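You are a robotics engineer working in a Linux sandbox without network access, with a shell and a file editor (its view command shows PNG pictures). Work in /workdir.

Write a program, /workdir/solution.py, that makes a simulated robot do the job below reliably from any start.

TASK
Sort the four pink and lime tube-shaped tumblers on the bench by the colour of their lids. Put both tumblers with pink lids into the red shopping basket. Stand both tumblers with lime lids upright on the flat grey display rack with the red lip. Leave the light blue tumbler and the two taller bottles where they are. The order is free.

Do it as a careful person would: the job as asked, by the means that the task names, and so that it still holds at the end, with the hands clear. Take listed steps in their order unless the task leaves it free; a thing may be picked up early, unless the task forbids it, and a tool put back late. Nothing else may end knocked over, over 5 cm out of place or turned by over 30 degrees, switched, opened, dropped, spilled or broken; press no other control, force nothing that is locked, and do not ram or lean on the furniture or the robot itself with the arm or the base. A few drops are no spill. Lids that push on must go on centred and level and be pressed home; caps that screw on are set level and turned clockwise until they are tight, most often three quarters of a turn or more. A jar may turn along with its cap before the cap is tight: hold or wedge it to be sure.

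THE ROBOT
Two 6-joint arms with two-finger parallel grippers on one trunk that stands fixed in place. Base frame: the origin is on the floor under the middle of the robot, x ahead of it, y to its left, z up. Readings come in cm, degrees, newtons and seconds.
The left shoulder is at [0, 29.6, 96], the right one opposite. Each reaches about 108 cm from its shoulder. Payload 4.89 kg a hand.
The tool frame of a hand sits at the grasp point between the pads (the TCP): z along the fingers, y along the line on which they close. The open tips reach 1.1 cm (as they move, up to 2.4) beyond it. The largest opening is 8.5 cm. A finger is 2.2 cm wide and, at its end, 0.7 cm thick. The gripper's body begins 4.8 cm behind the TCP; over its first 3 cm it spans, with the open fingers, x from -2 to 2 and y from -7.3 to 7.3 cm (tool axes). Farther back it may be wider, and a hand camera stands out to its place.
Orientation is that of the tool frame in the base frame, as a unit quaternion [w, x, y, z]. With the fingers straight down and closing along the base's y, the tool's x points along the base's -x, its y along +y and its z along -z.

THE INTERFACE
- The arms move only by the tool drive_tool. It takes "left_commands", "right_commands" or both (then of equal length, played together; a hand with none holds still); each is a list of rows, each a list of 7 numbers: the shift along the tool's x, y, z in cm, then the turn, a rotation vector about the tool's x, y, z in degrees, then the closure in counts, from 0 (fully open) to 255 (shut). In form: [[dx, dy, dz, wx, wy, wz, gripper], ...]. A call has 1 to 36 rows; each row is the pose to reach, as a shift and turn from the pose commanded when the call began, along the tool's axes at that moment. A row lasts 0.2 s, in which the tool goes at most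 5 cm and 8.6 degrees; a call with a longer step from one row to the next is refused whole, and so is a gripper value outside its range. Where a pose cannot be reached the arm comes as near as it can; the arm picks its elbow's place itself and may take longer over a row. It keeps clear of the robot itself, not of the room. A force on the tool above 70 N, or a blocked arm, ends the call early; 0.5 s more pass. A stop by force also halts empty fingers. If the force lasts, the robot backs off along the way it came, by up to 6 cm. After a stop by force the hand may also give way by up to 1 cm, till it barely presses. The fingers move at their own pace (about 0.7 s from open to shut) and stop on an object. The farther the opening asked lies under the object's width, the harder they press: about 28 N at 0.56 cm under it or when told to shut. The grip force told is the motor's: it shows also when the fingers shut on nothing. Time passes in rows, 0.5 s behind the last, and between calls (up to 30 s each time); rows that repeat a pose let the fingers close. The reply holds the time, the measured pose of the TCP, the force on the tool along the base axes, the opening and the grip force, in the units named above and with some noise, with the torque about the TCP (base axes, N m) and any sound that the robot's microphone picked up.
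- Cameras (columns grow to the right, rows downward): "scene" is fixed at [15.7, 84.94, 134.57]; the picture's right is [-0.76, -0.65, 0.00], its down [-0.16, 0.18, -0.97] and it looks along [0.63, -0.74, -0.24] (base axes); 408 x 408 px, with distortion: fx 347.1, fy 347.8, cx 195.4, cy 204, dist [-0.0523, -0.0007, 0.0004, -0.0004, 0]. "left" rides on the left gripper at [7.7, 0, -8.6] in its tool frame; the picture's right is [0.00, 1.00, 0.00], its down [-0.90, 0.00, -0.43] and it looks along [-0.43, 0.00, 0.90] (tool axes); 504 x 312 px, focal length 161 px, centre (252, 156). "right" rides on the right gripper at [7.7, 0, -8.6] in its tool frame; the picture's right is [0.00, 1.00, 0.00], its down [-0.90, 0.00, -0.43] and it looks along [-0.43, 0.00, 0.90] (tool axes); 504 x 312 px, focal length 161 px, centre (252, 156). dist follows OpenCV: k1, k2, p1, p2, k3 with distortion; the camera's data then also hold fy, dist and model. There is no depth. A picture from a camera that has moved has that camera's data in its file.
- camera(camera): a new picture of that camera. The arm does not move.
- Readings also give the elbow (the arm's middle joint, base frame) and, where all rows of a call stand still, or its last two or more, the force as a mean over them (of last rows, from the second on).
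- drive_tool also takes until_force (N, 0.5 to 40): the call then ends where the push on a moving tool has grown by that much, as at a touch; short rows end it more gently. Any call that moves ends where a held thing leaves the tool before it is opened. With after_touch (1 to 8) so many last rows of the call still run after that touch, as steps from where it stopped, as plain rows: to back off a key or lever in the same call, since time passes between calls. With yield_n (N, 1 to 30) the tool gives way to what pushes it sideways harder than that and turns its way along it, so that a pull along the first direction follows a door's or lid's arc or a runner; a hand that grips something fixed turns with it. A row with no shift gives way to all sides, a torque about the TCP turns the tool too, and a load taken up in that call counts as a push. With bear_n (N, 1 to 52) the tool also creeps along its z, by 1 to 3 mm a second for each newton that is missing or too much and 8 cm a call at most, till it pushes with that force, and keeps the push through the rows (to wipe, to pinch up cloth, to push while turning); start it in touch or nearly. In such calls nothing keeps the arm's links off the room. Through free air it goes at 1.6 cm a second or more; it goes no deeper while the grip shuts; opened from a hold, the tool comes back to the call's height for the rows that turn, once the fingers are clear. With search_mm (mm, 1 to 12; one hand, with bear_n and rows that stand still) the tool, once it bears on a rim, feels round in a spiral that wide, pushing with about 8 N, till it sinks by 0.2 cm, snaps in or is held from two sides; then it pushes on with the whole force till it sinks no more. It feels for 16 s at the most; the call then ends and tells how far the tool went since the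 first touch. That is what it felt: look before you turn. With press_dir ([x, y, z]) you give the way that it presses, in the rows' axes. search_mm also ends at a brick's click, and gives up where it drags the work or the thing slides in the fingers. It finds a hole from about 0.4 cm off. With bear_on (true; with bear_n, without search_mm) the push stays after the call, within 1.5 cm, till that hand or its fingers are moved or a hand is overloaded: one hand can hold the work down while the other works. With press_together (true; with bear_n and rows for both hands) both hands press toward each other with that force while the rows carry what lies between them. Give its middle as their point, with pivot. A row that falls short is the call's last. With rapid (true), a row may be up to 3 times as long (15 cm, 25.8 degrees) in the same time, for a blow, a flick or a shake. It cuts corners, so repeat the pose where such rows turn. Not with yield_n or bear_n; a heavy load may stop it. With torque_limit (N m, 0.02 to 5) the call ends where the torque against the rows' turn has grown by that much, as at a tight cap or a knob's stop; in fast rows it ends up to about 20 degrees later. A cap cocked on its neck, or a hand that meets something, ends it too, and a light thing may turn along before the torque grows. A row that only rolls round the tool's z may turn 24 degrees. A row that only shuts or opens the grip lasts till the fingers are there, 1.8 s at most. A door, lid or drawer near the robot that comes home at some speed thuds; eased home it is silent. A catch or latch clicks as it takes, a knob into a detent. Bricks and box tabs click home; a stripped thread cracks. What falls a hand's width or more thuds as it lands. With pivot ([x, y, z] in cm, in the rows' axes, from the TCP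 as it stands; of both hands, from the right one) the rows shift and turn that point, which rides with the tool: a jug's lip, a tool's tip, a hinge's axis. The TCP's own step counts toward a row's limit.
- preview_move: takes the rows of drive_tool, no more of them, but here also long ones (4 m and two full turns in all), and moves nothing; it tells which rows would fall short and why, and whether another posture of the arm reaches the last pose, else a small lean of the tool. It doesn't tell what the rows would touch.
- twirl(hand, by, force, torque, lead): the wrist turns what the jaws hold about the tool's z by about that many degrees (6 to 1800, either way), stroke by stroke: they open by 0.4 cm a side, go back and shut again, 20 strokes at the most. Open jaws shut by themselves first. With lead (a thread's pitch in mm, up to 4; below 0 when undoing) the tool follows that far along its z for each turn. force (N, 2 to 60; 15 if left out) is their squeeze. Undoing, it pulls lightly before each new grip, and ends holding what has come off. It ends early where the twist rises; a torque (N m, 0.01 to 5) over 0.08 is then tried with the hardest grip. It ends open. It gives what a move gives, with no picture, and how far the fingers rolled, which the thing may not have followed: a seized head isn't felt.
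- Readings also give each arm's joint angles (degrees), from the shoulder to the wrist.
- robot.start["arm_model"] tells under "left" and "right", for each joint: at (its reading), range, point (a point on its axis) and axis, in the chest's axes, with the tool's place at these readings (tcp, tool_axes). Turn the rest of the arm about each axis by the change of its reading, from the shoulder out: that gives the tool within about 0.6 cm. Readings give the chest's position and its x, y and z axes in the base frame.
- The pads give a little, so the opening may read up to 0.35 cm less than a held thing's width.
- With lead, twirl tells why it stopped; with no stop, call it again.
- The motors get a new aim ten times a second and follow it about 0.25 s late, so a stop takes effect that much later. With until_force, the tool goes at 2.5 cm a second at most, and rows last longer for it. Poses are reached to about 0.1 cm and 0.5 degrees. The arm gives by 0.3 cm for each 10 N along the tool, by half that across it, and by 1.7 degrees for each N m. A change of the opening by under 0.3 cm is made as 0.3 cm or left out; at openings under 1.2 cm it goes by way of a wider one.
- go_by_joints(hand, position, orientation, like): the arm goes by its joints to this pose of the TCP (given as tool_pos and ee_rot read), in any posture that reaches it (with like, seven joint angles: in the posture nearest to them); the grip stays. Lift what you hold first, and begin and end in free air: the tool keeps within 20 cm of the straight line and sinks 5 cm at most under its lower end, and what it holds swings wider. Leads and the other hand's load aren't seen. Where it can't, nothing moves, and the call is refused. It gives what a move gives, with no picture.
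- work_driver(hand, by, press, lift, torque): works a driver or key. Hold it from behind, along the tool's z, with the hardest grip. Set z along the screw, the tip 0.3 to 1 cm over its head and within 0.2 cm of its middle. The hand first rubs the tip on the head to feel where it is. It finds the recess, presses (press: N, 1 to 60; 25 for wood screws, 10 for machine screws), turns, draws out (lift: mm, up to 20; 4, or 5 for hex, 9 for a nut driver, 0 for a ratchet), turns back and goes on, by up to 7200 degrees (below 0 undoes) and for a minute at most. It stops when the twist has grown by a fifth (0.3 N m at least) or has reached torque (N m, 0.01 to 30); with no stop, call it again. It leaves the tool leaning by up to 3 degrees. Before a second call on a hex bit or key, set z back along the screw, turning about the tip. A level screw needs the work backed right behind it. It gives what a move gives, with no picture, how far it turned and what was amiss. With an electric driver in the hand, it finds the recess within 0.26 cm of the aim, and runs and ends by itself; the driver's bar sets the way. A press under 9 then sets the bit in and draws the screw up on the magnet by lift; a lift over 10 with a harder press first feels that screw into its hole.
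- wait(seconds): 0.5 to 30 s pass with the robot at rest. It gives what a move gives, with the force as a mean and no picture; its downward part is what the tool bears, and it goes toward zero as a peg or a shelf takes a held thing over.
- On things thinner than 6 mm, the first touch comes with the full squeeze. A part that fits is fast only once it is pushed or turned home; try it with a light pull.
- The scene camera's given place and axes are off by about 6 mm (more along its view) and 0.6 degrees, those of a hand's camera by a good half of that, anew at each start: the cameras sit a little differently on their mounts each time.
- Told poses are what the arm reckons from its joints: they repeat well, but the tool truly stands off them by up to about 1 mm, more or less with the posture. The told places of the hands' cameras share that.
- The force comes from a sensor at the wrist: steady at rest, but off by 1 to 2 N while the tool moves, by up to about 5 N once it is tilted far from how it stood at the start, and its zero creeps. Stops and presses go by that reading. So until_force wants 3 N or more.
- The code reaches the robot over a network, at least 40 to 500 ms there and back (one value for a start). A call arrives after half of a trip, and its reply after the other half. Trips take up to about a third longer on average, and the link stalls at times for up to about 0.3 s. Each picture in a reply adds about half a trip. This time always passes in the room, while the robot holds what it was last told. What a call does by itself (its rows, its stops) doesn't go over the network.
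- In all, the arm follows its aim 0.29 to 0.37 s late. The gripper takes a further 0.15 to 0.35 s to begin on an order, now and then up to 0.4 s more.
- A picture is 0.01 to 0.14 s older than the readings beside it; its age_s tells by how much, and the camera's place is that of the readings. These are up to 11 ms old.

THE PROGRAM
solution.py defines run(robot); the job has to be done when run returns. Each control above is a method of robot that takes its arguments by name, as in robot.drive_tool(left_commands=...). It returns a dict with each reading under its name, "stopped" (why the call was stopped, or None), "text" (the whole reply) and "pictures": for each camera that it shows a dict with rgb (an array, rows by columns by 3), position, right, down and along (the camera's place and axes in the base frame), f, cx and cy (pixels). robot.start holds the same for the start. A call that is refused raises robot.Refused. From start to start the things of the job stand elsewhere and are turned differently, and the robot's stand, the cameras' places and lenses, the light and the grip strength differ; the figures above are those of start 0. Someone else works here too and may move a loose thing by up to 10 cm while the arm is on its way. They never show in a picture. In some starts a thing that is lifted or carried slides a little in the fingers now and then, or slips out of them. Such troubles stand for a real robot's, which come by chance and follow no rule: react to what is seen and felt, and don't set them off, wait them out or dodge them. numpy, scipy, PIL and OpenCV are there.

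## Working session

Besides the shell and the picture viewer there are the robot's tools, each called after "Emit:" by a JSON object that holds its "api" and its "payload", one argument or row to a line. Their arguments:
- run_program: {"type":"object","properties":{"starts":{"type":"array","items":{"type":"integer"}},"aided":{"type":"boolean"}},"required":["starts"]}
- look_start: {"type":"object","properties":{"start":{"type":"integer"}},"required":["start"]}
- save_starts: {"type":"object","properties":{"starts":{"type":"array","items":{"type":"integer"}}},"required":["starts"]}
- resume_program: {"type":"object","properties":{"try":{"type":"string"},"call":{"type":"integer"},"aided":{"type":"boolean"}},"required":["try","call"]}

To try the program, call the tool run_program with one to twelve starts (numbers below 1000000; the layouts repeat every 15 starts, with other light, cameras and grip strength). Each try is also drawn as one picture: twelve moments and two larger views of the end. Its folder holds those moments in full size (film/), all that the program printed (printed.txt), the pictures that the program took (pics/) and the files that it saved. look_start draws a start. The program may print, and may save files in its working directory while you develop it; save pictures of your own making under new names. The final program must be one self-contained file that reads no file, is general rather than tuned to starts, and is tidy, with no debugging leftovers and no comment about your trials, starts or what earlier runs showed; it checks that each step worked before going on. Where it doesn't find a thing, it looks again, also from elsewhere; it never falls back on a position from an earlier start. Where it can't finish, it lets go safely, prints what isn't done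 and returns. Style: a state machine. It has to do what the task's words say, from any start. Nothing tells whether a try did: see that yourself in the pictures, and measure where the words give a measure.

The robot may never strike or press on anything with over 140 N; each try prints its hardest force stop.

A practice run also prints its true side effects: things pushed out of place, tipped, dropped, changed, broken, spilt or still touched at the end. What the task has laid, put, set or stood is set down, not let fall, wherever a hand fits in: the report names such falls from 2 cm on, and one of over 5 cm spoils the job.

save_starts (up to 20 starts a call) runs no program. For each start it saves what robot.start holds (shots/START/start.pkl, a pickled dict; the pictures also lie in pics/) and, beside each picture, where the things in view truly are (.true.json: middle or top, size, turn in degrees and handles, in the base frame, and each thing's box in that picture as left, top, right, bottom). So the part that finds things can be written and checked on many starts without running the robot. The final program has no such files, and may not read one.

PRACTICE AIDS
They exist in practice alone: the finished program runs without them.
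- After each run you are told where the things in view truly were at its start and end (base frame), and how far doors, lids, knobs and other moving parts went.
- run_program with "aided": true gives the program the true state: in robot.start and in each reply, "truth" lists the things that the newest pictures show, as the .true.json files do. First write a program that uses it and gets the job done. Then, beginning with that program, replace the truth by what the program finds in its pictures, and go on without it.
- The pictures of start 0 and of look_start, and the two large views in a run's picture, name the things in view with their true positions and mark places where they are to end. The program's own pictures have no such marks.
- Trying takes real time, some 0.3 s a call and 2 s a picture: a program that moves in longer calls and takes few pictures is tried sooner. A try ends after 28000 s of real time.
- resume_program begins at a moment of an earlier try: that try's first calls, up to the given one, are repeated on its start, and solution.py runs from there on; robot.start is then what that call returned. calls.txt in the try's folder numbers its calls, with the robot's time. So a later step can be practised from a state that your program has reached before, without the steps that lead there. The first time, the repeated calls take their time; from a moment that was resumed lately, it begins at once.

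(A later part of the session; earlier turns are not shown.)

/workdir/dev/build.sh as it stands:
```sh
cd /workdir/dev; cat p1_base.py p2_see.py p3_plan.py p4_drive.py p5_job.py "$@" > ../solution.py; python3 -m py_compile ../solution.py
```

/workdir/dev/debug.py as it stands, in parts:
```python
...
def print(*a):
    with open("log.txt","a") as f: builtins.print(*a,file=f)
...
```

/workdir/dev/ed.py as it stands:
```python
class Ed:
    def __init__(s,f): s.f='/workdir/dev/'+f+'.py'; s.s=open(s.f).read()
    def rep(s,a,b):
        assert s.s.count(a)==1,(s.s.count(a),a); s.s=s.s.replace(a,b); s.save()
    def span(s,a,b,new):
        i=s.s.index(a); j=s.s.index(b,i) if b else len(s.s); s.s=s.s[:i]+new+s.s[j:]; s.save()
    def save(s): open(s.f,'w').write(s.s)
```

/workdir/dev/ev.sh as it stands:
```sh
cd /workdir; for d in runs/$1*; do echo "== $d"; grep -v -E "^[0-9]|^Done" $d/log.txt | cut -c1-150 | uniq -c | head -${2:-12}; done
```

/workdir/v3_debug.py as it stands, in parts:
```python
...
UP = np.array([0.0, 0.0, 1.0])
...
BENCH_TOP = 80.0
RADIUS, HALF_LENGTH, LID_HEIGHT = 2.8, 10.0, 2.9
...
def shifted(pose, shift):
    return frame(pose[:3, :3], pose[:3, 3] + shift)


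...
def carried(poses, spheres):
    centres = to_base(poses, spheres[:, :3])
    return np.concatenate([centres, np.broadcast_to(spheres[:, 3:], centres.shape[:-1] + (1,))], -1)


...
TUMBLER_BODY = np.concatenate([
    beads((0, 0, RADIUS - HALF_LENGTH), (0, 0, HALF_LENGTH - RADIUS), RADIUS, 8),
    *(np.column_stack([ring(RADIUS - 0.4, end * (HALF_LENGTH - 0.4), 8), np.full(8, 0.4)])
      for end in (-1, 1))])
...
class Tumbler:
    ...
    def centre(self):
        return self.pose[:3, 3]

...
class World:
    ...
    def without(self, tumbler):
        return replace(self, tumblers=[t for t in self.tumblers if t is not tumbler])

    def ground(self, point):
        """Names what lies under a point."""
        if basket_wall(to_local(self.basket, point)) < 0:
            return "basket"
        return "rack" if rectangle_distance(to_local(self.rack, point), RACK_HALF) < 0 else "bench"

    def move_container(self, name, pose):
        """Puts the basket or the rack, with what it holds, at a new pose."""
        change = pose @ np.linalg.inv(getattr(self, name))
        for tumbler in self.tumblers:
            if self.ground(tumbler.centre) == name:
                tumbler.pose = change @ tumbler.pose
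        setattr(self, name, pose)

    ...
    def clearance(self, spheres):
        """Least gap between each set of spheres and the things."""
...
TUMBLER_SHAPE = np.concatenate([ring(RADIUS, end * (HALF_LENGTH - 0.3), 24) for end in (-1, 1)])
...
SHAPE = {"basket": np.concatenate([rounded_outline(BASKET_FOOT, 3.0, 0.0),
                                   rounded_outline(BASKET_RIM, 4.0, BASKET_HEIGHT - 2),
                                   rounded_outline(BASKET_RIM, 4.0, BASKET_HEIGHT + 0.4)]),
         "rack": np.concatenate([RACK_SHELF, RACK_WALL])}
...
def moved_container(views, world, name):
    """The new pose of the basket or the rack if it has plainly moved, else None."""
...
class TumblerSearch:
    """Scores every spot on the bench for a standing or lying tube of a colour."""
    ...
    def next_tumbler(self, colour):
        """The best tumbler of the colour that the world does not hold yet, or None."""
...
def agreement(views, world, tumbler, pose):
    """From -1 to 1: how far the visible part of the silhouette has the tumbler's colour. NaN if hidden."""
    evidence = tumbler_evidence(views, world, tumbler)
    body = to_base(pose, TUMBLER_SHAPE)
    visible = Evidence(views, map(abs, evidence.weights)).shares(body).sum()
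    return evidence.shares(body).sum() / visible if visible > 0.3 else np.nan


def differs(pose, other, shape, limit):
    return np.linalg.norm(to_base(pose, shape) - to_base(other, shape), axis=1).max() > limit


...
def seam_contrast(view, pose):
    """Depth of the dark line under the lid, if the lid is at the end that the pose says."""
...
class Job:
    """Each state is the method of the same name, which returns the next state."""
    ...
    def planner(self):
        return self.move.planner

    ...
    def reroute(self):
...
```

Emit:
{"api": "run_program", "payload": {
  "starts": [143,144,145,146,147,148,149,150,151,152,153,154]
}}

```text
start 143: the program ran to its end; ended at 205 s after 109 calls; force stops 0; side effects: none; picture: runs/013_start143/film.png
truly, at the start (base frame, cm): travel tumbler middle [70.0, 3.5, 89.7], turned 162.0 degrees; shopping basket middle [92.0, -26.0, 91.5], turned 90.0 degrees; travel tumbler middle [92.0, 1.7, 89.7], turned -96.0 degrees; lime travel tumbler middle [71.4, 19.2, 89.7], turned 161.0 degrees; counter display stand middle [102.0, 28.0, 83.6], turned -90.0 degrees; lime travel tumbler middle [79.7, 9.5, 89.7], turned -51.0 degrees; tumbler lid middle [70.0, 3.5, 98.5], turned 162.0 degrees
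truly, at the end (base frame, cm): travel tumbler middle [92.6, -18.9, 90.1], turned -165.0 degrees; shopping basket middle [92.0, -26.0, 91.5], turned 90.0 degrees; travel tumbler middle [92.5, -32.1, 90.1], turned -86.0 degrees; lime travel tumbler middle [98.4, 16.7, 91.9], turned 155.0 degrees; counter display stand middle [102.0, 28.0, 83.6], turned -90.0 degrees; lime travel tumbler middle [103.6, 38.5, 91.9], turned -1.0 degrees; shopping basket right handle middle [91.9, -9.8, 103.4], turned to 90.0 degrees (shut 90.0, open -12.0); shopping basket left handle middle [91.9, -42.2, 103.4], turned to 90.0 degrees (shut 90.0, open -12.0); tumbler lid middle [92.5, -32.1, 98.9], turned -86.0 degrees; tumbler lid middle [92.6, -18.9, 98.9], turned -165.0 degrees
truly, parts that move: shopping basket left handle turns from 90 (shut) to -12 (open) degrees: 90 at the start, 90 to 90 on the way, 90 at the end; shopping basket right handle turns from 90 (shut) to -12 (open) degrees: 90 at the start, 90 to 90 on the way, 90 at the end; print key slides from 0 (shut) to 2 (open) mm: -0 at the start, -0 to -0 on the way, -0 at the end; label roll lid turns from 0 (shut) to 105 (open) degrees: -0 at the start, -0 to -0 on the way, -0 at the end

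start 144: the program ran to its end; ended at 183 s after 91 calls; force stops 0; side effects: none; picture: runs/013_start144/film.png
truly, at the start (base frame, cm): travel tumbler middle [71.2, -7.3, 89.7], turned 142.0 degrees; shopping basket middle [97.0, -31.0, 91.5], turned 90.0 degrees; travel tumbler middle [90.9, -2.2, 89.7], turned -16.0 degrees; lime travel tumbler middle [80.9, 30.8, 89.7], turned 30.0 degrees; counter display stand middle [107.0, 23.0, 83.6], turned -90.0 degrees; lime travel tumbler middle [74.4, 17.4, 89.7], turned -7.0 degrees
truly, at the end (base frame, cm): travel tumbler middle [97.3, -23.9, 90.1], turned -173.0 degrees; shopping basket middle [97.0, -31.0, 91.5], turned 90.0 degrees; travel tumbler middle [97.6, -36.6, 90.1], turned 51.0 degrees; lime travel tumbler middle [106.5, 25.6, 91.9], turned 24.0 degrees; counter display stand middle [107.0, 23.0, 83.6], turned -90.0 degrees; lime travel tumbler middle [103.8, 12.3, 91.9], turned -12.0 degrees
truly, parts that move: shopping basket right handle turns from 90 (shut) to -12 (open) degrees: 90 at the start, 90 to 90 on the way, 90 at the end; print key slides from 0 (shut) to 2 (open) mm: -0 at the start, -0 to -0 on the way, -0 at the end; shopping basket left handle turns from 90 (shut) to -12 (open) degrees: 90 at the start, 90 to 90 on the way, 90 at the end

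start 145: the program ran to its end; ended at 186 s after 109 calls; force stops 0; side effects: none; picture: runs/013_start145/film.png
truly, at the start (base frame, cm): travel tumbler middle [72.3, -0.7, 89.7], turned 147.0 degrees; shopping basket middle [97.0, -26.0, 91.5], turned 90.0 degrees; travel tumbler middle [90.8, 1.1, 89.7], turned 14.0 degrees; lime travel tumbler middle [72.4, 33.7, 89.7], turned -97.0 degrees; counter display stand middle [107.0, 28.0, 83.6], turned -90.0 degrees; lime travel tumbler middle [74.6, 12.7, 89.7], turned 131.0 degrees; tumbler lid middle [72.3, -0.7, 98.5], turned 147.0 degrees
truly, at the end (base frame, cm): travel tumbler middle [97.1, -18.6, 90.1], turned -173.0 degrees; shopping basket middle [97.0, -26.0, 91.5], turned 90.0 degrees; travel tumbler middle [97.3, -31.9, 90.1], turned 29.0 degrees; lime travel tumbler middle [106.2, 34.1, 91.9], turned -102.0 degrees; counter display stand middle [107.0, 28.0, 83.6], turned -90.0 degrees; lime travel tumbler middle [103.1, 17.0, 91.9], turned 131.0 degrees
truly, parts that move: print key slides from 0 (shut) to 2 (open) mm: -0 at the start, -0 to -0 on the way, -0 at the end; label roll lid turns from 0 (shut) to 105 (open) degrees: -0 at the start, -0 to -0 on the way, -0 at the end; shopping basket right handle turns from 90 (shut) to -12 (open) degrees: 90 at the start, 90 to 90 on the way, 90 at the end; shopping basket left handle turns from 90 (shut) to -12 (open) degrees: 90 at the start, 90 to 90 on the way, 90 at the end

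start 146: the program ran to its end; ended at 196 s after 111 calls; force stops 0; side effects: none; picture: runs/013_start146/film.png
truly, at the start (base frame, cm): travel tumbler middle [79.2, 0.9, 89.7], turned 81.0 degrees; shopping basket middle [92.0, -31.0, 91.5], turned 90.0 degrees; travel tumbler middle [99.9, -4.2, 89.7], turned -159.0 degrees; lime travel tumbler middle [80.7, 28.6, 89.7], turned 99.0 degrees; counter display stand middle [102.0, 23.0, 83.6], turned -90.0 degrees; lime travel tumbler middle [71.8, 11.7, 89.7], turned -93.0 degrees
truly, at the end (base frame, cm): travel tumbler middle [91.7, -23.4, 90.1], turned 154.0 degrees; shopping basket middle [92.0, -31.0, 91.5], turned 90.0 degrees; travel tumbler middle [94.5, -38.8, 90.1], turned -178.0 degrees; lime travel tumbler middle [106.0, 25.1, 91.9], turned 98.0 degrees; counter display stand middle [102.0, 23.0, 83.6], turned -90.0 degrees; lime travel tumbler middle [98.5, 12.4, 91.9], turned -93.0 degrees; shopping basket right handle middle [91.9, -14.8, 103.4], turned to 90.0 degrees (shut 90.0, open -12.0); tumbler lid middle [91.7, -23.4, 98.9], turned 154.0 degrees
truly, parts that move: shopping basket right handle turns from 90 (shut) to -12 (open) degrees: 90 at the start, 90 to 90 on the way, 90 at the end; print key slides from 0 (shut) to 2 (open) mm: -0 at the start, -0 to -0 on the way, -0 at the end; shopping basket left handle turns from 90 (shut) to -12 (open) degrees: 90 at the start, 90 to 90 on the way, 90 at the end

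start 147: the program ran to its end; ended at 197 s after 111 calls; force stops 0; side effects: none; picture: runs/013_start147/film.png
truly, at the start (base frame, cm): travel tumbler middle [84.1, 3.4, 89.7], turned -2.0 degrees; shopping basket middle [92.0, -26.0, 91.5], turned 90.0 degrees; travel tumbler middle [101.0, 2.3, 89.7], turned 63.0 degrees; lime travel tumbler middle [76.5, 34.6, 89.7], turned 177.0 degrees; counter display stand middle [102.0, 28.0, 83.6], turned -90.0 degrees; lime travel tumbler middle [79.2, 15.3, 89.7], turned -92.0 degrees
truly, at the end (base frame, cm): travel tumbler middle [92.8, -19.0, 90.1], turned 92.0 degrees; shopping basket middle [92.0, -26.0, 91.5], turned 90.0 degrees; travel tumbler middle [92.8, -32.1, 90.1], turned 54.0 degrees; lime travel tumbler middle [106.6, 34.2, 91.9], turned 165.0 degrees; counter display stand middle [102.0, 28.0, 83.6], turned -90.0 degrees; lime travel tumbler middle [101.5, 23.7, 91.9], turned -82.0 degrees; shopping basket left handle middle [91.9, -42.2, 103.4], turned to 90.0 degrees (shut 90.0, open -12.0); shopping basket right handle middle [91.9, -9.8, 103.4], turned to 90.0 degrees (shut 90.0, open -12.0); tumbler lid middle [92.8, -32.1, 98.9], turned 54.0 degrees; tumbler lid middle [92.8, -19.0, 98.9], turned 92.0 degrees
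truly, parts that move: shopping basket left handle turns from 90 (shut) to -12 (open) degrees: 90 at the start, 90 to 90 on the way, 90 at the end; shopping basket right handle turns from 90 (shut) to -12 (open) degrees: 90 at the start, 90 to 90 on the way, 90 at the end; print key slides from 0 (shut) to 2 (open) mm: -0 at the start, -0 to -0 on the way, -0 at the end; label roll lid turns from 0 (shut) to 105 (open) degrees: -0 at the start, -0 to -0 on the way, -0 at the end

start 148: the program ran to its end; ended at 202 s after 111 calls; force stops 0; side effects: none; picture: runs/013_start148/film.png
truly, at the start (base frame, cm): travel tumbler middle [85.0, 0.7, 89.7], turned -171.0 degrees; shopping basket middle [92.0, -31.0, 91.5], turned 90.0 degrees; travel tumbler middle [90.0, -7.0, 89.7], turned 0.0 degrees; lime travel tumbler middle [82.5, 33.4, 89.7], turned -53.0 degrees; counter display stand middle [104.1, 17.5, 83.6], turned -88.0 degrees; lime travel tumbler middle [84.0, 12.3, 89.7], turned -28.0 degrees
truly, at the end (base frame, cm): travel tumbler middle [91.8, -23.7, 90.1], turned -99.0 degrees; shopping basket middle [92.0, -31.0, 91.5], turned 90.0 degrees; travel tumbler middle [94.6, -37.1, 90.1], turned 13.0 degrees; lime travel tumbler middle [100.8, 23.6, 91.9], turned -57.0 degrees; counter display stand middle [104.1, 17.5, 83.6], turned -88.0 degrees; lime travel tumbler middle [101.1, 6.4, 91.9], turned -29.0 degrees; shopping basket right handle middle [91.9, -14.8, 103.4], turned to 90.0 degrees (shut 90.0, open -12.0); tumbler lid middle [91.8, -23.7, 98.9], turned -99.0 degrees
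truly, parts that move: shopping basket right handle turns from 90 (shut) to -12 (open) degrees: 90 at the start, 90 to 90 on the way, 90 at the end; print key slides from 0 (shut) to 2 (open) mm: -0 at the start, -0 to -0 on the way, -0 at the end; power key slides from 0 (shut) to 2 (open) mm: -0 at the start, -0 to -0 on the way, -0 at the end; shopping basket left handle turns from 90 (shut) to -12 (open) degrees: 90 at the start, 90 to 90 on the way, 90 at the end

start 149: the program ran to its end; ended at 217 s after 91 calls; force stops 0; side effects: none; picture: runs/013_start149/film.png
truly, at the start (base frame, cm): travel tumbler middle [66.8, -8.7, 89.7], turned 29.0 degrees; shopping basket middle [92.0, -36.0, 91.5], turned 90.0 degrees; travel tumbler middle [85.1, -7.5, 89.7], turned 22.0 degrees; lime travel tumbler middle [80.4, 29.7, 89.7], turned -177.0 degrees; counter display stand middle [102.0, 18.0, 83.6], turned -90.0 degrees; lime travel tumbler middle [80.7, 6.3, 89.7], turned 74.0 degrees; tumbler lid middle [66.8, -8.7, 98.5], turned 29.0 degrees; tumbler lid middle [80.4, 29.7, 98.5], turned -177.0 degrees
truly, at the end (base frame, cm): travel tumbler middle [92.5, -28.7, 90.1], turned 70.0 degrees; shopping basket middle [92.0, -36.0, 91.5], turned 90.0 degrees; travel tumbler middle [92.5, -41.7, 90.1], turned 92.0 degrees; lime travel tumbler middle [98.8, 7.3, 91.9], turned 169.0 degrees; counter display stand middle [102.0, 18.0, 83.6], turned -90.0 degrees; lime travel tumbler middle [98.5, 24.3, 91.9], turned 88.0 degrees; shopping basket right handle middle [91.9, -19.8, 103.4], turned to 90.0 degrees (shut 90.0, open -12.0); tumbler lid middle [92.5, -28.7, 98.9], turned 70.0 degrees
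truly, parts that move: shopping basket right handle turns from 90 (shut) to -12 (open) degrees: 90 at the start, 90 to 90 on the way, 90 at the end; print key slides from 0 (shut) to 2 (open) mm: -0 at the start, -0 to -0 on the way, -0 at the end; power key slides from 0 (shut) to 2 (open) mm: -0 at the start, -0 to -0 on the way, -0 at the end; label roll lid turns from 0 (shut) to 105 (open) degrees: -0 at the start, -0 to -0 on the way, -0 at the end; shopping basket left handle turns from 90 (shut) to -12 (open) degrees: 90 at the start, 90 to 90 on the way, 90 at the end

start 150: the program ran to its end; ended at 201 s after 111 calls; force stops 0; side effects: none; picture: runs/013_start150/film.png
truly, at the start (base frame, cm): travel tumbler middle [78.1, -3.7, 89.7], turned 134.0 degrees; shopping basket middle [92.0, -31.0, 91.5], turned 90.0 degrees; travel tumbler middle [98.4, -2.5, 89.7], turned -98.0 degrees; lime travel tumbler middle [71.1, 13.8, 89.7], turned -5.0 degrees; counter display stand middle [102.0, 23.0, 83.6], turned -90.0 degrees; lime travel tumbler middle [65.9, 0.5, 89.7], turned -80.0 degrees
truly, at the end (base frame, cm): travel tumbler middle [91.9, -23.8, 90.1], turned -127.0 degrees; shopping basket middle [92.0, -31.0, 91.5], turned 90.0 degrees; travel tumbler middle [94.9, -38.9, 90.1], turned -129.0 degrees; lime travel tumbler middle [106.0, 24.9, 91.9], turned 5.0 degrees; counter display stand middle [102.0, 23.0, 83.6], turned -90.0 degrees; lime travel tumbler middle [98.4, 12.1, 91.9], turned -69.0 degrees; shopping basket right handle middle [91.9, -14.8, 103.4], turned to 90.0 degrees (shut 90.0, open -12.0); tumbler lid middle [91.9, -23.8, 98.9], turned -127.0 degrees
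truly, parts that move: shopping basket right handle turns from 90 (shut) to -12 (open) degrees: 90 at the start, 90 to 90 on the way, 90 at the end; print key slides from 0 (shut) to 2 (open) mm: -0 at the start, -0 to -0 on the way, -0 at the end; shopping basket left handle turns from 90 (shut) to -12 (open) degrees: 90 at the start, 90 to 90 on the way, 90 at the end

start 151: the program ran to its end; ended at 186 s after 109 calls; force stops 0; side effects: none; picture: runs/013_start151/film.png
truly, at the start (base frame, cm): travel tumbler middle [70.1, -3.8, 89.7], turned 161.0 degrees; shopping basket middle [92.0, -26.0, 91.5], turned 90.0 degrees; travel tumbler middle [91.5, 2.9, 89.7], turned 162.0 degrees; lime travel tumbler middle [77.5, 21.8, 89.7], turned -11.0 degrees; counter display stand middle [101.8, 33.7, 83.6], turned 100.0 degrees; lime travel tumbler middle [79.4, 5.2, 89.7], turned -86.0 degrees; tumbler lid middle [70.1, -3.8, 98.5], turned 161.0 degrees
truly, at the end (base frame, cm): travel tumbler middle [91.8, -18.3, 90.1], turned -158.0 degrees; shopping basket middle [92.0, -26.0, 91.5], turned 90.0 degrees; travel tumbler middle [91.8, -31.7, 90.1], turned 162.0 degrees; lime travel tumbler middle [105.0, 23.2, 91.9], turned -6.0 degrees; counter display stand middle [101.8, 33.7, 83.6], turned 100.0 degrees; lime travel tumbler middle [104.5, 40.7, 91.9], turned -61.0 degrees; shopping basket left handle middle [91.9, -42.2, 103.4], turned to 90.0 degrees (shut 90.0, open -12.0); shopping basket right handle middle [91.9, -9.8, 103.4], turned to 90.0 degrees (shut 90.0, open -12.0); tumbler lid middle [91.8, -31.7, 98.9], turned 162.0 degrees; tumbler lid middle [91.8, -18.3, 98.9], turned -158.0 degrees
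truly, parts that move: shopping basket left handle turns from 90 (shut) to -12 (open) degrees: 90 at the start, 90 to 90 on the way, 90 at the end; shopping basket right handle turns from 90 (shut) to -12 (open) degrees: 90 at the start, 90 to 90 on the way, 90 at the end; print key slides from 0 (shut) to 2 (open) mm: -0 at the start, -0 to -0 on the way, -0 at the end; label roll lid turns from 0 (shut) to 105 (open) degrees: -0 at the start, -0 to -0 on the way, -0 at the end; power key slides from 0 (shut) to 2 (open) mm: -0 at the start, -0 to -0 on the way, -0 at the end

start 152: the program ran to its end; ended at 165 s after 91 calls; force stops 0; side effects: none; picture: runs/013_start152/film.png
truly, at the start (base frame, cm): travel tumbler middle [65.8, -8.1, 89.7], turned 72.0 degrees; shopping basket middle [92.0, -36.0, 91.5], turned 90.0 degrees; travel tumbler middle [86.1, -5.1, 89.7], turned -89.0 degrees; lime travel tumbler middle [67.0, 19.7, 89.7], turned 48.0 degrees; counter display stand middle [99.8, 20.9, 83.6], turned -89.0 degrees; lime travel tumbler middle [79.5, 7.9, 89.7], turned 84.0 degrees; tumbler lid middle [67.0, 19.7, 98.5], turned 48.0 degrees; tumbler lid middle [65.8, -8.1, 98.5], turned 72.0 degrees
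truly, at the end (base frame, cm): travel tumbler middle [91.5, -28.8, 90.1], turned 107.0 degrees; shopping basket middle [92.0, -36.0, 91.5], turned 90.0 degrees; travel tumbler middle [92.1, -39.4, 90.1], turned -29.0 degrees; lime travel tumbler middle [95.6, 28.3, 91.9], turned 53.0 degrees; counter display stand middle [99.8, 20.9, 83.6], turned -89.0 degrees; lime travel tumbler middle [96.1, 9.3, 91.9], turned 88.0 degrees; shopping basket right handle middle [91.9, -19.8, 103.4], turned to 90.0 degrees (shut 90.0, open -12.0); tumbler lid middle [91.5, -28.8, 98.9], turned 107.0 degrees; tumbler lid middle [95.6, 28.3, 100.7], turned 53.0 degrees
truly, parts that move: shopping basket right handle turns from 90 (shut) to -12 (open) degrees: 90 at the start, 90 to 90 on the way, 90 at the end; print key slides from 0 (shut) to 2 (open) mm: -0 at the start, -0 to -0 on the way, -0 at the end; label roll lid turns from 0 (shut) to 105 (open) degrees: -0 at the start, -0 to -0 on the way, -0 at the end; shopping basket left handle turns from 90 (shut) to -12 (open) degrees: 90 at the start, 90 to 90 on the way, 90 at the end

start 153: the program ran to its end; ended at 206 s after 109 calls; force stops 0; side effects: none; picture: runs/013_start153/film.png
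truly, at the start (base frame, cm): travel tumbler middle [71.5, -22.2, 89.7], turned 24.0 degrees; shopping basket middle [92.0, -31.0, 91.5], turned 90.0 degrees; travel tumbler middle [90.0, -7.0, 89.7], turned 0.0 degrees; lime travel tumbler middle [78.0, 18.1, 89.7], turned -77.0 degrees; counter display stand middle [99.8, 28.5, 83.6], turned -81.0 degrees; lime travel tumbler middle [64.5, -4.2, 89.7], turned -161.0 degrees; tumbler lid middle [64.5, -4.2, 98.5], turned -161.0 degrees
truly, at the end (base frame, cm): travel tumbler middle [92.2, -24.2, 90.1], turned 80.0 degrees; shopping basket middle [92.0, -31.0, 91.5], turned 90.0 degrees; travel tumbler middle [95.0, -39.2, 90.1], turned 14.0 degrees; lime travel tumbler middle [94.9, 38.5, 91.9], turned -62.0 degrees; counter display stand middle [99.8, 28.5, 83.6], turned -81.0 degrees; lime travel tumbler middle [98.5, 16.8, 91.9], turned -138.0 degrees; shopping basket right handle middle [91.9, -14.8, 103.4], turned to 90.0 degrees (shut 90.0, open -12.0); tumbler lid middle [92.2, -24.2, 98.9], turned 80.0 degrees
truly, parts that move: shopping basket right handle turns from 90 (shut) to -12 (open) degrees: 90 at the start, 90 to 90 on the way, 90 at the end; print key slides from 0 (shut) to 2 (open) mm: -0 at the start, -0 to -0 on the way, -0 at the end; power key slides from 0 (shut) to 2 (open) mm: -0 at the start, -0 to -0 on the way, -0 at the end; label roll lid turns from 0 (shut) to 105 (open) degrees: -0 at the start, -0 to -0 on the way, -0 at the end; shopping basket left handle turns from 90 (shut) to -12 (open) degrees: 90 at the start, 90 to 90 on the way, 90 at the end

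start 154: the program ran to its end; ended at 235 s after 115 calls; force stops 0; side effects: none; picture: runs/013_start154/film.png
truly, at the start (base frame, cm): travel tumbler middle [66.0, -10.1, 89.7], turned 70.0 degrees; shopping basket middle [92.0, -36.0, 91.5], turned 90.0 degrees; travel tumbler middle [85.6, -7.7, 89.7], turned 138.0 degrees; lime travel tumbler middle [83.4, 18.6, 89.7], turned -15.0 degrees; counter display stand middle [102.0, 18.0, 83.6], turned -90.0 degrees; lime travel tumbler middle [74.1, 5.3, 89.7], turned -52.0 degrees; tumbler lid middle [66.0, -10.1, 98.5], turned 70.0 degrees; tumbler lid middle [74.1, 5.3, 98.5], turned -52.0 degrees
truly, at the end (base frame, cm): travel tumbler middle [91.7, -28.5, 90.1], turned 125.0 degrees; shopping basket middle [92.0, -36.0, 91.5], turned 90.0 degrees; travel tumbler middle [91.5, -41.4, 90.1], turned -141.0 degrees; lime travel tumbler middle [105.8, 24.3, 91.9], turned -20.0 degrees; counter display stand middle [102.0, 18.0, 83.6], turned -90.0 degrees; lime travel tumbler middle [99.7, 9.5, 91.9], turned -70.0 degrees; shopping basket right handle middle [91.9, -19.8, 103.4], turned to 90.0 degrees (shut 90.0, open -12.0); tumbler lid middle [91.7, -28.5, 98.9], turned 125.0 degrees
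truly, parts that move: shopping basket right handle turns from 90 (shut) to -12 (open) degrees: 90 at the start, 90 to 90 on the way, 90 at the end; print key slides from 0 (shut) to 2 (open) mm: -0 at the start, -0 to -0 on the way, -0 at the end; label roll lid turns from 0 (shut) to 105 (open) degrees: -0 at the start, -0 to -0 on the way, -0 at the end; shopping basket left handle turns from 90 (shut) to -12 (open) degrees: 90 at the start, 90 to 90 on the way, 90 at the end
```

```bash
cd /workdir; sh dev/ev.sh 013; cat runs/013_start149/log.txt | cut -c1-210
```

```text
== runs/013_start143
== runs/013_start144
== runs/013_start145
== runs/013_start146
== runs/013_start147
== runs/013_start148
== runs/013_start149
== runs/013_start150
== runs/013_start151
== runs/013_start152
== runs/013_start153
== runs/013_start154
      3 The tumbler slid in the fingers.
      1 The hold has become too short; taking a new one.
5.5 #0 survey>PLAN (0.7s) l[80.5 29.8 90. ] p[85.5 -7.4 90. ] l[80.9  6.6 90. ] p[67.  -8.6 90. ] B[ 92.6 -36.3] R[102.7  18. ]
5.5 #2 plan>APPROACH (1.8s) lime left [80.5 29.8 90. ] z[ 0.7 -0.2 -0.7] -> rack True [98.5  7.6 96.6] z[ 0.6 -0.3 -0.7] c0.9
12.7 #2 approach>GRIP (0.1s) [ 79.9  30.1 104.5] w8.53 F[-1.0, 1.2, 0.9] at[80.6 29.9 90. ]
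23.4 #4 grip>LIFT (0.0s) [80.  30.1 94.4] w5.59 F[-0.6, 0.6, 2.1]
26.9 #5 lift>CARRY (0.2s) [80.  30.1 97.2] w5.59 F[-0.1, 0.8, -0.7] seat[-2.7 -0.3  3.8]
32.8 #8 carry>SET_DOWN (0.1s) [ 98.4   7.6 102.4] w5.59 F[-0.9, 1.7, -0.7] seat[-2.7 -0.3  3.8]
40.9 #10 set_down>LET_GO (0.0s) [98.4  7.6 96.6] w5.59 F[-0.6, 0.6, 1.5]
46.3 #10 let_go>SURVEY (0.0s) [ 98.5   7.7 114. ] w8.53 F[-0.3, 0.9, 0.8]
49.9 #10 survey>PLAN (0.7s) l[80.9  6.5 90. ] p[85.4 -7.4 90. ] l[99.2  7.4 92.2] p[67.  -8.6 90. ] B[ 92.6 -36.3] R[102.5  18. ]
49.9 #12 plan>APPROACH (2.7s) lime left [80.9  6.5 90. ] z[ 0.6 -0.4 -0.7] -> rack True [97.9 24.6 96.6] z[ 0.7 -0.2 -0.7] c0.9
58.4 #12 approach>GRIP (0.1s) [ 80.3   6.9 104.3] w8.53 F[0.0, 0.3, 2.1] at[80.9  6.4 90. ]
68.9 #14 grip>LIFT (0.0s) [80.2  6.8 94.5] w5.33 F[-1.2, 0.2, 4.4]
72.2 #15 lift>CARRY (0.2s) [80.3  6.8 97.2] w5.33 F[-0.1, 0.8, -0.9] seat[-2.7 -0.2  4. ]
77.8 #18 carry>SET_DOWN (0.2s) [ 98.   24.6 102.3] w5.33 F[-0.2, 0.4, -0.6] seat[-2.7 -0.2  4. ]
85.5 #20 set_down>LET_GO (0.0s) [97.9 24.6 96.7] w5.33 F[0.1, 0.8, 2.5]
91.0 #20 let_go>SURVEY (0.0s) [ 98.   24.6 114. ] w8.48 F[-0.1, 0.5, 1.3]
94.5 #20 survey>PLAN (0.7s) l[98.7 24.5 92.2] p[85.4 -7.5 90. ] l[99.1  7.5 92.2] p[67.  -8.6 90. ] B[ 92.6 -36.3] R[102.2  17.9]
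94.5 #22 plan>APPROACH (3.8s) pink right [67.  -8.6 90. ] z[ 0.6  0.4 -0.7] -> basket True [ 92.3 -29.4  94.8] z[ 0.2  0.7 -0.7] c3.3
103.8 #22 approach>GRIP (0.1s) [ 66.5  -9.  104.4] w8.53 F[0.6, 1.4, 0.9] at[66.8 -8.9 90. ]
114.4 #24 grip>LIFT (0.0s) [66.2 -9.3 94.5] w5.33 F[1.6, 1.0, 3.2]
117.8 #25 lift>CARRY (0.2s) [66.2 -9.2 97.2] w5.33 F[1.0, 1.1, -1.9] seat[-2.5  0.1  3.4]
128.6 #28 carry>SET_DOWN (0.3s) [ 91.2 -29.5 122.4] w5.33 F[-0.1, 1.3, -2.2] seat[-2.5  0.1  3.4]
138.0 #32 set_down>LET_GO (0.0s) [ 92.2 -29.4  94.9] w5.33 F[0.7, 1.2, -0.4]
143.5 #32 let_go>SURVEY (0.0s) [ 92.2 -29.3 114. ] w8.48 F[0.3, 1.0, -0.9]
146.8 #32 survey>PLAN (0.8s) l[98.7 24.5 92.2] p[85.4 -7.5 90. ] l[99.2  7.4 92.2] p[ 93.2 -28.9  90.4] B[ 92.6 -36.4] R[102.2  18. ]
146.8 #34 plan>APPROACH (2.9s) pink right [85.4 -7.5 90. ] z[ 0.5 -0.3 -0.8] -> basket True [ 92.1 -42.3  96. ] z[ 0.5  0.4 -0.8] c5.4
163.4 #34 approach>GRIP (0.2s) [ 84.7  -7.1 105.6] w8.48 F[0.5, 0.9, 1.4] at[84.9 -7.5 90. ]
174.1 #36 grip>LIFT (0.0s) [84.3 -7.2 95.6] w5.59 F[1.1, 1.0, 1.4]
177.5 #37 lift>CARRY (0.2s) [84.2 -7.2 98.4] w5.59 F[1.2, 0.9, -1.5] seat[-2.7  0.3  4.7]
197.4 #40 carry>SET_DOWN (0.3s) [ 92.  -42.3 120. ] w5.59 F[0.3, 1.1, -1.5] seat[-2.7  0.3  4.7]
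206.9 #44 set_down>LET_GO (0.0s) [ 92.1 -42.3  96.1] w5.59 F[-0.1, 1.3, -2.0]
212.4 #44 let_go>SURVEY (0.0s) [ 92.1 -42.3 114. ] w8.53 F[0.1, 1.1, 0.1]
215.7 #44 survey>PLAN (0.6s) l[98.7 24.5 92.2] p[ 93.2 -42.1  90.4] l[99.1  7.5 92.2] p[ 93.5 -28.8  90.4] B[ 92.6 -36.3] R[102.3  18.1]
215.7 #46 plan>REPORT (0.0s) 
Done: 2 of 2 tumblers with pink lids seen in the basket.
Done: 2 of 2 tumblers with lime lids seen upright on the rack.
215.7 #46 report>DONE (0.0s) 
```

View /workdir/runs/013_start151/film.png

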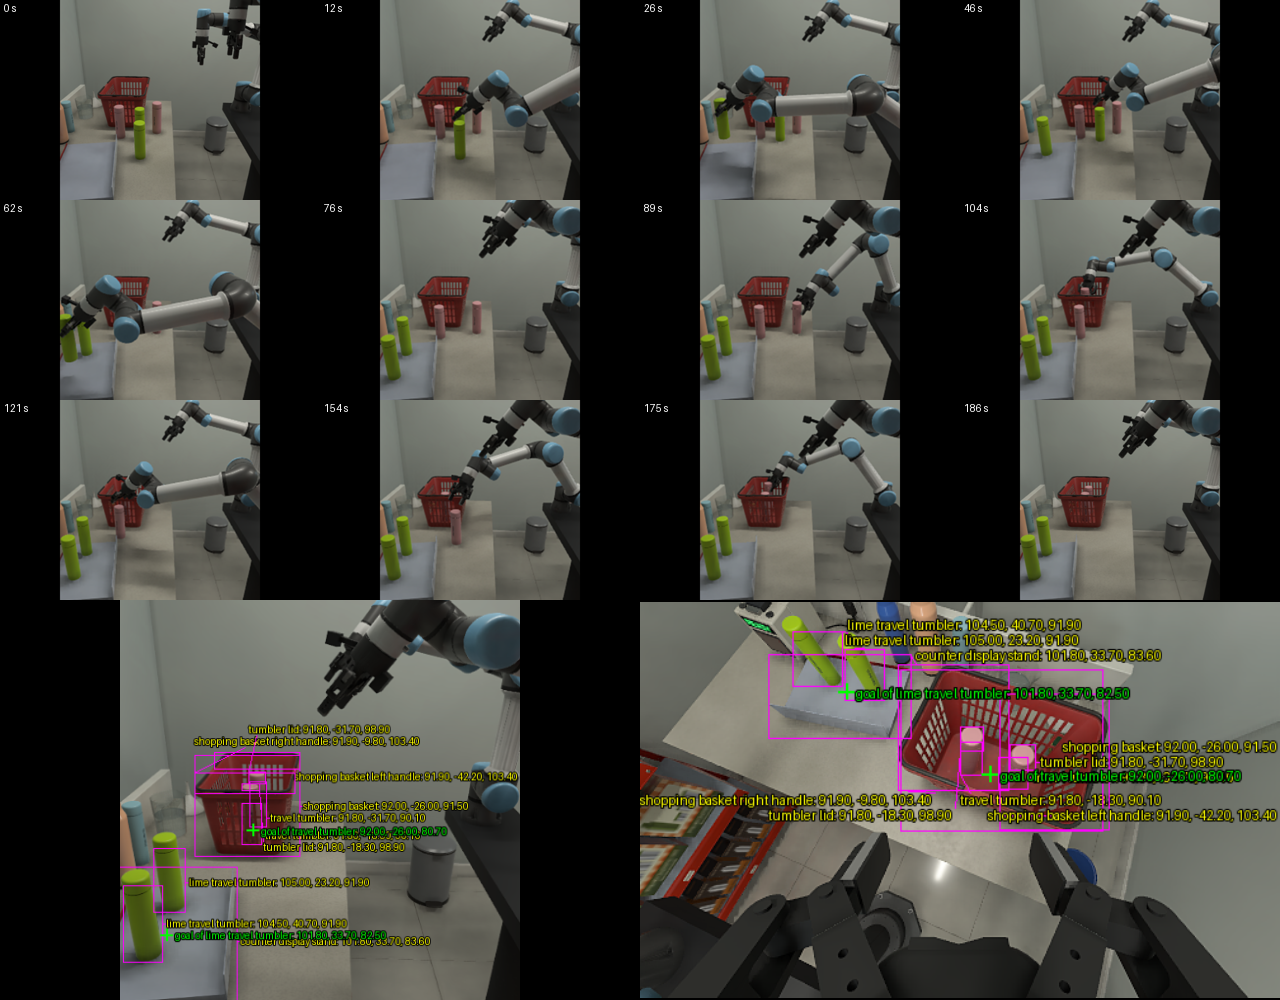

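```bash
cd /workdir/dev; cat > /tmp/e.py <<'EOF'
from ed import Ed
e=Ed('p2_see')
e.span('def scene_changed(','def seam_contrast(','''def absent(views, world, tumbler):
    return agreement(views, world, tumbler, tumbler.pose) < 0.1


def scene_changed(views, world, target):
    """Tells whether anything but the target has left the place that the world has for it."""
    return (any(moved_container(views, world, name) is not None for name in SHAPE)
            or any(absent(views, world, tumbler) for tumbler in world.without(target).tumblers))


def follow_changes(views, world, held):
    """Brings the world round a held tumbler up to date, and names what has moved."""
    moved = []
    for name in SHAPE:
        pose = moved_container(views, world, name)
        if pose is not None:
            world.move_container(name, pose)
            moved.append(name)
    scene = replace(world, tumblers=world.tumblers + [held])
    for tumbler in world.tumblers:
        if absent(views, scene, tumbler):
            found = TumblerSearch(views, scene.without(tumbler)).next_tumbler(tumbler.colour)
            if found and 2 < np.linalg.norm(found.centre - tumbler.centre) < 15:
                world.bystanders.append((*tumbler.centre[:2], RADIUS, 2 * (tumbler.centre[2] - BENCH_TOP)))
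                tumbler.pose = found.pose
                moved.append(f"{tumbler.colour} tumbler")
    return moved


''')
e=Ed('p5_job')
e.span('''        for name in SHAPE:
            pose = moved_container(views, self.planner.world, name)''','    def reroute(','''        moved = follow_changes(views, self.planner.world, replace(self.tumbler, pose=self.tool @ self.seat))
        if moved:
            print(f"Moved in the meantime: {', '.join(moved)}.")
        return self.reroute() if slid or moved else None

''')
e.rep('''        changed = differs(seat, self.seat, TUMBLER_SHAPE, 0.8)
        if changed:''','''        slid = differs(seat, self.seat, TUMBLER_SHAPE, 0.8)
        if slid:''')
e.rep('''lids seen {where}.")
''','''lids seen {where}.")
        for tumbler in filter(self.fell_into_place, self.world.tumblers):
            print(f"Not done: a tumbler with a {tumbler.lid} lid fell into place and could not be set down anew.")
''')
EOF
PYTHONPATH=. python3 /tmp/e.py
cat > exp_move.py <<'EOF'

_read=Job.read_views; _lift=Job.lift
def falsify(s,world,what,skip=None):
    a=s.rng.uniform(0,6.28); d=s.rng.uniform(3,10)*np.array([np.cos(a),np.sin(a),0])
    if what=='tumbler':
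        ts=[t for t in world.tumblers if t is not skip]
        t=ts[s.rng.integers(len(ts))]
        for _ in range(50):
            a=s.rng.uniform(0,6.28); d=s.rng.uniform(2,10)*np.array([np.cos(a),np.sin(a),0])
            p=shifted(t.pose,d)
            if world.ground(p[:3,3])==world.ground(t.centre) and world.without(t).clearance(carried(shifted(p,UP*1.5),TUMBLER_BODY))>1: break
        print('   FALSIFIED',t.colour,t.centre,d); t.pose=p
    else:
        d*=0.7; print('   FALSIFIED',what,d); world.move_container(what,shifted(getattr(world,what),d))
def read(s):
    n=_read(s)
    if not hasattr(s,'rng'): s.rng=np.random.default_rng(int(abs(s.robot.start['left_tool_pos'][0])*100)); s.last=False
    s.last=(not s.last) and s.rng.random()<.6 and not all(map(s.world.is_sorted,s.world.tumblers))
    if s.last: falsify(s,s.world,'tumbler')
    return n
def lift(s):
    if s.rng.random()<.6: falsify(s,s.planner.world,s.rng.choice(['tumbler','tumbler','basket','rack']))
    return _lift(s)
Job.read_views=read; Job.lift=lift
EOF
sh build.sh debug.py exp_move.py
```

```text
(no output)
```

Emit:
{"api": "run_program", "payload": {
  "starts": [0,1,2,3,8,13],
  "aided": true
}}

```text
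start 0: the program ran to its end; ended at 313 s after 154 calls; force stops 0; side effects: none; picture: runs/014_start0/film.png
truly, at the start (base frame, cm): travel tumbler middle [78.1, -3.7, 89.7], turned 134.0 degrees; shopping basket middle [92.0, -31.0, 91.5], turned 90.0 degrees; travel tumbler middle [98.4, -2.5, 89.7], turned -98.0 degrees; lime travel tumbler middle [71.1, 13.8, 89.7], turned -5.0 degrees; counter display stand middle [102.0, 23.0, 83.6], turned -90.0 degrees; lime travel tumbler middle [65.9, 0.5, 89.7], turned -80.0 degrees; tumbler lid middle [65.9, 0.5, 98.5], turned -80.0 degrees
truly, at the end (base frame, cm): travel tumbler middle [91.4, -22.7, 90.1], turned -134.0 degrees; shopping basket middle [92.0, -31.0, 91.5], turned 90.0 degrees; travel tumbler middle [91.8, -33.8, 90.1], turned -89.0 degrees; lime travel tumbler middle [97.8, 24.8, 91.9], turned 5.0 degrees; counter display stand middle [102.0, 23.0, 83.6], turned -90.0 degrees; lime travel tumbler middle [97.6, 11.9, 91.9], turned -66.0 degrees; shopping basket right handle middle [91.9, -14.8, 103.4], turned to 90.0 degrees (shut 90.0, open -12.0); tumbler lid middle [91.4, -22.7, 98.9], turned -134.0 degrees; tumbler lid middle [91.8, -33.8, 98.9], turned -89.0 degrees
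truly, parts that move: shopping basket right handle turns from 90 (shut) to -12 (open) degrees: 90 at the start, 90 to 90 on the way, 90 at the end; print key slides from 0 (shut) to 2 (open) mm: -0 at the start, -0 to -0 on the way, -0 at the end; shopping basket left handle turns from 90 (shut) to -12 (open) degrees: 90 at the start, 90 to 90 on the way, 90 at the end

start 1: the program ran to its end; ended at 246 s after 127 calls; force stops 0; side effects: none; picture: runs/014_start1/film.png
truly, at the start (base frame, cm): travel tumbler middle [70.1, -3.8, 89.7], turned 161.0 degrees; shopping basket middle [92.0, -26.0, 91.5], turned 90.0 degrees; travel tumbler middle [91.5, 2.9, 89.7], turned 162.0 degrees; lime travel tumbler middle [77.5, 21.8, 89.7], turned -11.0 degrees; counter display stand middle [101.8, 33.7, 83.6], turned 100.0 degrees; lime travel tumbler middle [79.4, 5.2, 89.7], turned -86.0 degrees
truly, at the end (base frame, cm): travel tumbler middle [91.7, -18.0, 90.1], turned -159.0 degrees; shopping basket middle [92.0, -26.0, 91.5], turned 90.0 degrees; travel tumbler middle [91.4, -31.8, 90.1], turned -140.0 degrees; lime travel tumbler middle [99.8, 24.6, 91.9], turned -14.0 degrees; counter display stand middle [101.8, 33.7, 83.6], turned 100.0 degrees; lime travel tumbler middle [96.6, 43.6, 91.9], turned -26.0 degrees; shopping basket left handle middle [91.9, -42.2, 103.4], turned to 90.0 degrees (shut 90.0, open -12.0); shopping basket right handle middle [91.9, -9.8, 103.4], turned to 90.0 degrees (shut 90.0, open -12.0); tumbler lid middle [91.4, -31.8, 98.9], turned -140.0 degrees; tumbler lid middle [91.7, -18.0, 98.9], turned -159.0 degrees
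truly, parts that move: shopping basket left handle turns from 90 (shut) to -12 (open) degrees: 90 at the start, 90 to 90 on the way, 90 at the end; shopping basket right handle turns from 90 (shut) to -12 (open) degrees: 90 at the start, 90 to 90 on the way, 90 at the end; print key slides from 0 (shut) to 2 (open) mm: -0 at the start, -0 to -0 on the way, -0 at the end; power key slides from 0 (shut) to 2 (open) mm: -0 at the start, -0 to -0 on the way, -0 at the end; label roll lid turns from 0 (shut) to 105 (open) degrees: -0 at the start, -0 to -0 on the way, -0 at the end

start 2: the program ran to its end; ended at 220 s after 105 calls; force stops 0; side effects: none; picture: runs/014_start2/film.png
truly, at the start (base frame, cm): travel tumbler middle [65.8, -8.1, 89.7], turned 72.0 degrees; shopping basket middle [92.0, -36.0, 91.5], turned 90.0 degrees; travel tumbler middle [86.1, -5.1, 89.7], turned -89.0 degrees; lime travel tumbler middle [67.0, 19.7, 89.7], turned 48.0 degrees; counter display stand middle [99.8, 20.9, 83.6], turned -89.0 degrees; lime travel tumbler middle [79.5, 7.9, 89.7], turned 84.0 degrees
truly, at the end (base frame, cm): travel tumbler middle [92.6, -28.8, 90.1], turned 111.0 degrees; shopping basket middle [92.0, -36.0, 91.5], turned 90.0 degrees; travel tumbler middle [92.8, -43.0, 90.1], turned -48.0 degrees; lime travel tumbler middle [96.7, 26.8, 91.9], turned 48.0 degrees; counter display stand middle [99.8, 20.9, 83.6], turned -89.0 degrees; lime travel tumbler middle [97.3, 10.4, 91.9], turned 88.0 degrees; shopping basket right handle middle [91.9, -19.8, 103.4], turned to 90.0 degrees (shut 90.0, open -12.0); tumbler lid middle [92.6, -28.8, 98.9], turned 111.0 degrees
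truly, parts that move: shopping basket right handle turns from 90 (shut) to -12 (open) degrees: 90 at the start, 90 to 90 on the way, 90 at the end; print key slides from 0 (shut) to 2 (open) mm: -0 at the start, -0 to -0 on the way, -0 at the end; power key slides from 0 (shut) to 2 (open) mm: -0 at the start, -0 to -0 on the way, -0 at the end; label roll lid turns from 0 (shut) to 105 (open) degrees: -0 at the start, -0 to -0 on the way, -0 at the end; shopping basket left handle turns from 90 (shut) to -12 (open) degrees: 90 at the start, 90 to 90 on the way, 90 at the end

start 3: the program ran to its end; ended at 246 s after 133 calls; force stops 0; side effects: none; picture: runs/014_start3/film.png
truly, at the start (base frame, cm): travel tumbler middle [71.5, -22.2, 89.7], turned 24.0 degrees; shopping basket middle [92.0, -31.0, 91.5], turned 90.0 degrees; travel tumbler middle [90.0, -7.0, 89.7], turned 0.0 degrees; lime travel tumbler middle [78.0, 18.1, 89.7], turned -77.0 degrees; counter display stand middle [99.8, 28.5, 83.6], turned -81.0 degrees; lime travel tumbler middle [64.5, -4.2, 89.7], turned -161.0 degrees; tumbler lid middle [71.5, -22.2, 98.5], turned 24.0 degrees; tumbler lid middle [64.5, -4.2, 98.5], turned -161.0 degrees; tumbler lid middle [78.0, 18.1, 98.5], turned -77.0 degrees
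truly, at the end (base frame, cm): travel tumbler middle [91.4, -22.7, 90.1], turned 75.0 degrees; shopping basket middle [92.0, -31.0, 91.5], turned 90.0 degrees; travel tumbler middle [94.1, -38.1, 90.1], turned 20.0 degrees; lime travel tumbler middle [103.2, 29.5, 91.9], turned -72.0 degrees; counter display stand middle [99.8, 28.5, 83.6], turned -81.0 degrees; lime travel tumbler middle [98.1, 17.6, 91.9], turned -141.0 degrees; shopping basket right handle middle [91.9, -14.8, 103.4], turned to 90.0 degrees (shut 90.0, open -12.0); tumbler lid middle [91.4, -22.7, 98.9], turned 75.0 degrees
truly, parts that move: shopping basket right handle turns from 90 (shut) to -12 (open) degrees: 90 at the start, 90 to 90 on the way, 90 at the end; print key slides from 0 (shut) to 2 (open) mm: -0 at the start, -0 to -0 on the way, -0 at the end; label roll lid turns from 0 (shut) to 105 (open) degrees: -0 at the start, -0 to -0 on the way, -0 at the end; shopping basket left handle turns from 90 (shut) to -12 (open) degrees: 90 at the start, 90 to 90 on the way, 90 at the end

start 8: the program ran to its end; ended at 245 s after 111 calls; force stops 0; side effects: none; picture: runs/014_start8/film.png
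truly, at the start (base frame, cm): travel tumbler middle [70.0, 3.5, 89.7], turned 162.0 degrees; shopping basket middle [92.0, -26.0, 91.5], turned 90.0 degrees; travel tumbler middle [92.0, 1.7, 89.7], turned -96.0 degrees; lime travel tumbler middle [71.4, 19.2, 89.7], turned 161.0 degrees; counter display stand middle [102.0, 28.0, 83.6], turned -90.0 degrees; lime travel tumbler middle [79.7, 9.5, 89.7], turned -51.0 degrees; tumbler lid middle [70.0, 3.5, 98.5], turned 162.0 degrees; tumbler lid middle [71.4, 19.2, 98.5], turned 161.0 degrees
truly, at the end (base frame, cm): travel tumbler middle [91.4, -16.3, 90.1], turned -160.0 degrees; shopping basket middle [92.0, -26.0, 91.5], turned 90.0 degrees; travel tumbler middle [94.7, -26.5, 90.1], turned 7.0 degrees; lime travel tumbler middle [99.1, 17.3, 91.9], turned 156.0 degrees; counter display stand middle [102.0, 28.0, 83.6], turned -90.0 degrees; lime travel tumbler middle [98.6, 29.6, 91.9], turned -1.0 degrees; shopping basket right handle middle [91.9, -9.8, 103.4], turned to 90.0 degrees (shut 90.0, open -12.0); shopping basket left handle middle [91.9, -42.2, 103.4], turned to 90.0 degrees (shut 90.0, open -12.0); tumbler lid middle [91.4, -16.3, 98.9], turned -160.0 degrees
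truly, parts that move: shopping basket right handle turns from 90 (shut) to -12 (open) degrees: 90 at the start, 90 to 90 on the way, 90 at the end; shopping basket left handle turns from 90 (shut) to -12 (open) degrees: 90 at the start, 90 to 90 on the way, 90 at the end; print key slides from 0 (shut) to 2 (open) mm: -0 at the start, -0 to -0 on the way, -0 at the end

start 13: the program ran to its end; ended at 273 s after 143 calls; force stops 0; side effects: basket was pushed out of place; picture: runs/014_start13/film.png
truly, at the start (base frame, cm): travel tumbler middle [85.0, 0.7, 89.7], turned -171.0 degrees; shopping basket middle [92.0, -31.0, 91.5], turned 90.0 degrees; travel tumbler middle [90.0, -7.0, 89.7], turned 0.0 degrees; lime travel tumbler middle [82.5, 33.4, 89.7], turned -53.0 degrees; counter display stand middle [104.1, 17.5, 83.6], turned -88.0 degrees; lime travel tumbler middle [84.0, 12.3, 89.7], turned -28.0 degrees
truly, at the end (base frame, cm): travel tumbler middle [86.5, -13.3, 90.1], turned -86.0 degrees; shopping basket middle [88.1, -22.2, 91.5], turned 96.0 degrees; travel tumbler middle [88.6, -25.2, 90.1], turned 137.0 degrees; lime travel tumbler middle [103.5, 23.9, 91.9], turned -61.0 degrees; counter display stand middle [104.1, 17.5, 83.6], turned -88.0 degrees; lime travel tumbler middle [102.4, 6.2, 91.9], turned -29.0 degrees; shopping basket left handle middle [89.7, -38.3, 103.4], turned to 90.0 degrees (shut 90.0, open -12.0); tumbler lid middle [88.6, -25.2, 98.9], turned 137.0 degrees; shopping basket right handle middle [86.3, -6.2, 103.4], turned to 90.0 degrees (shut 90.0, open -12.0); tumbler lid middle [86.5, -13.3, 98.9], turned -86.0 degrees
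truly, parts that move: shopping basket right handle turns from 90 (shut) to -12 (open) degrees: 90 at the start, 90 to 90 on the way, 90 at the end; print key slides from 0 (shut) to 2 (open) mm: -0 at the start, -0 to -0 on the way, -0 at the end; power key slides from 0 (shut) to 2 (open) mm: -0 at the start, -0 to -0 on the way, -0 at the end; shopping basket left handle turns from 90 (shut) to -12 (open) degrees: 90 at the start, 90 to 90 on the way, 90 at the end
```

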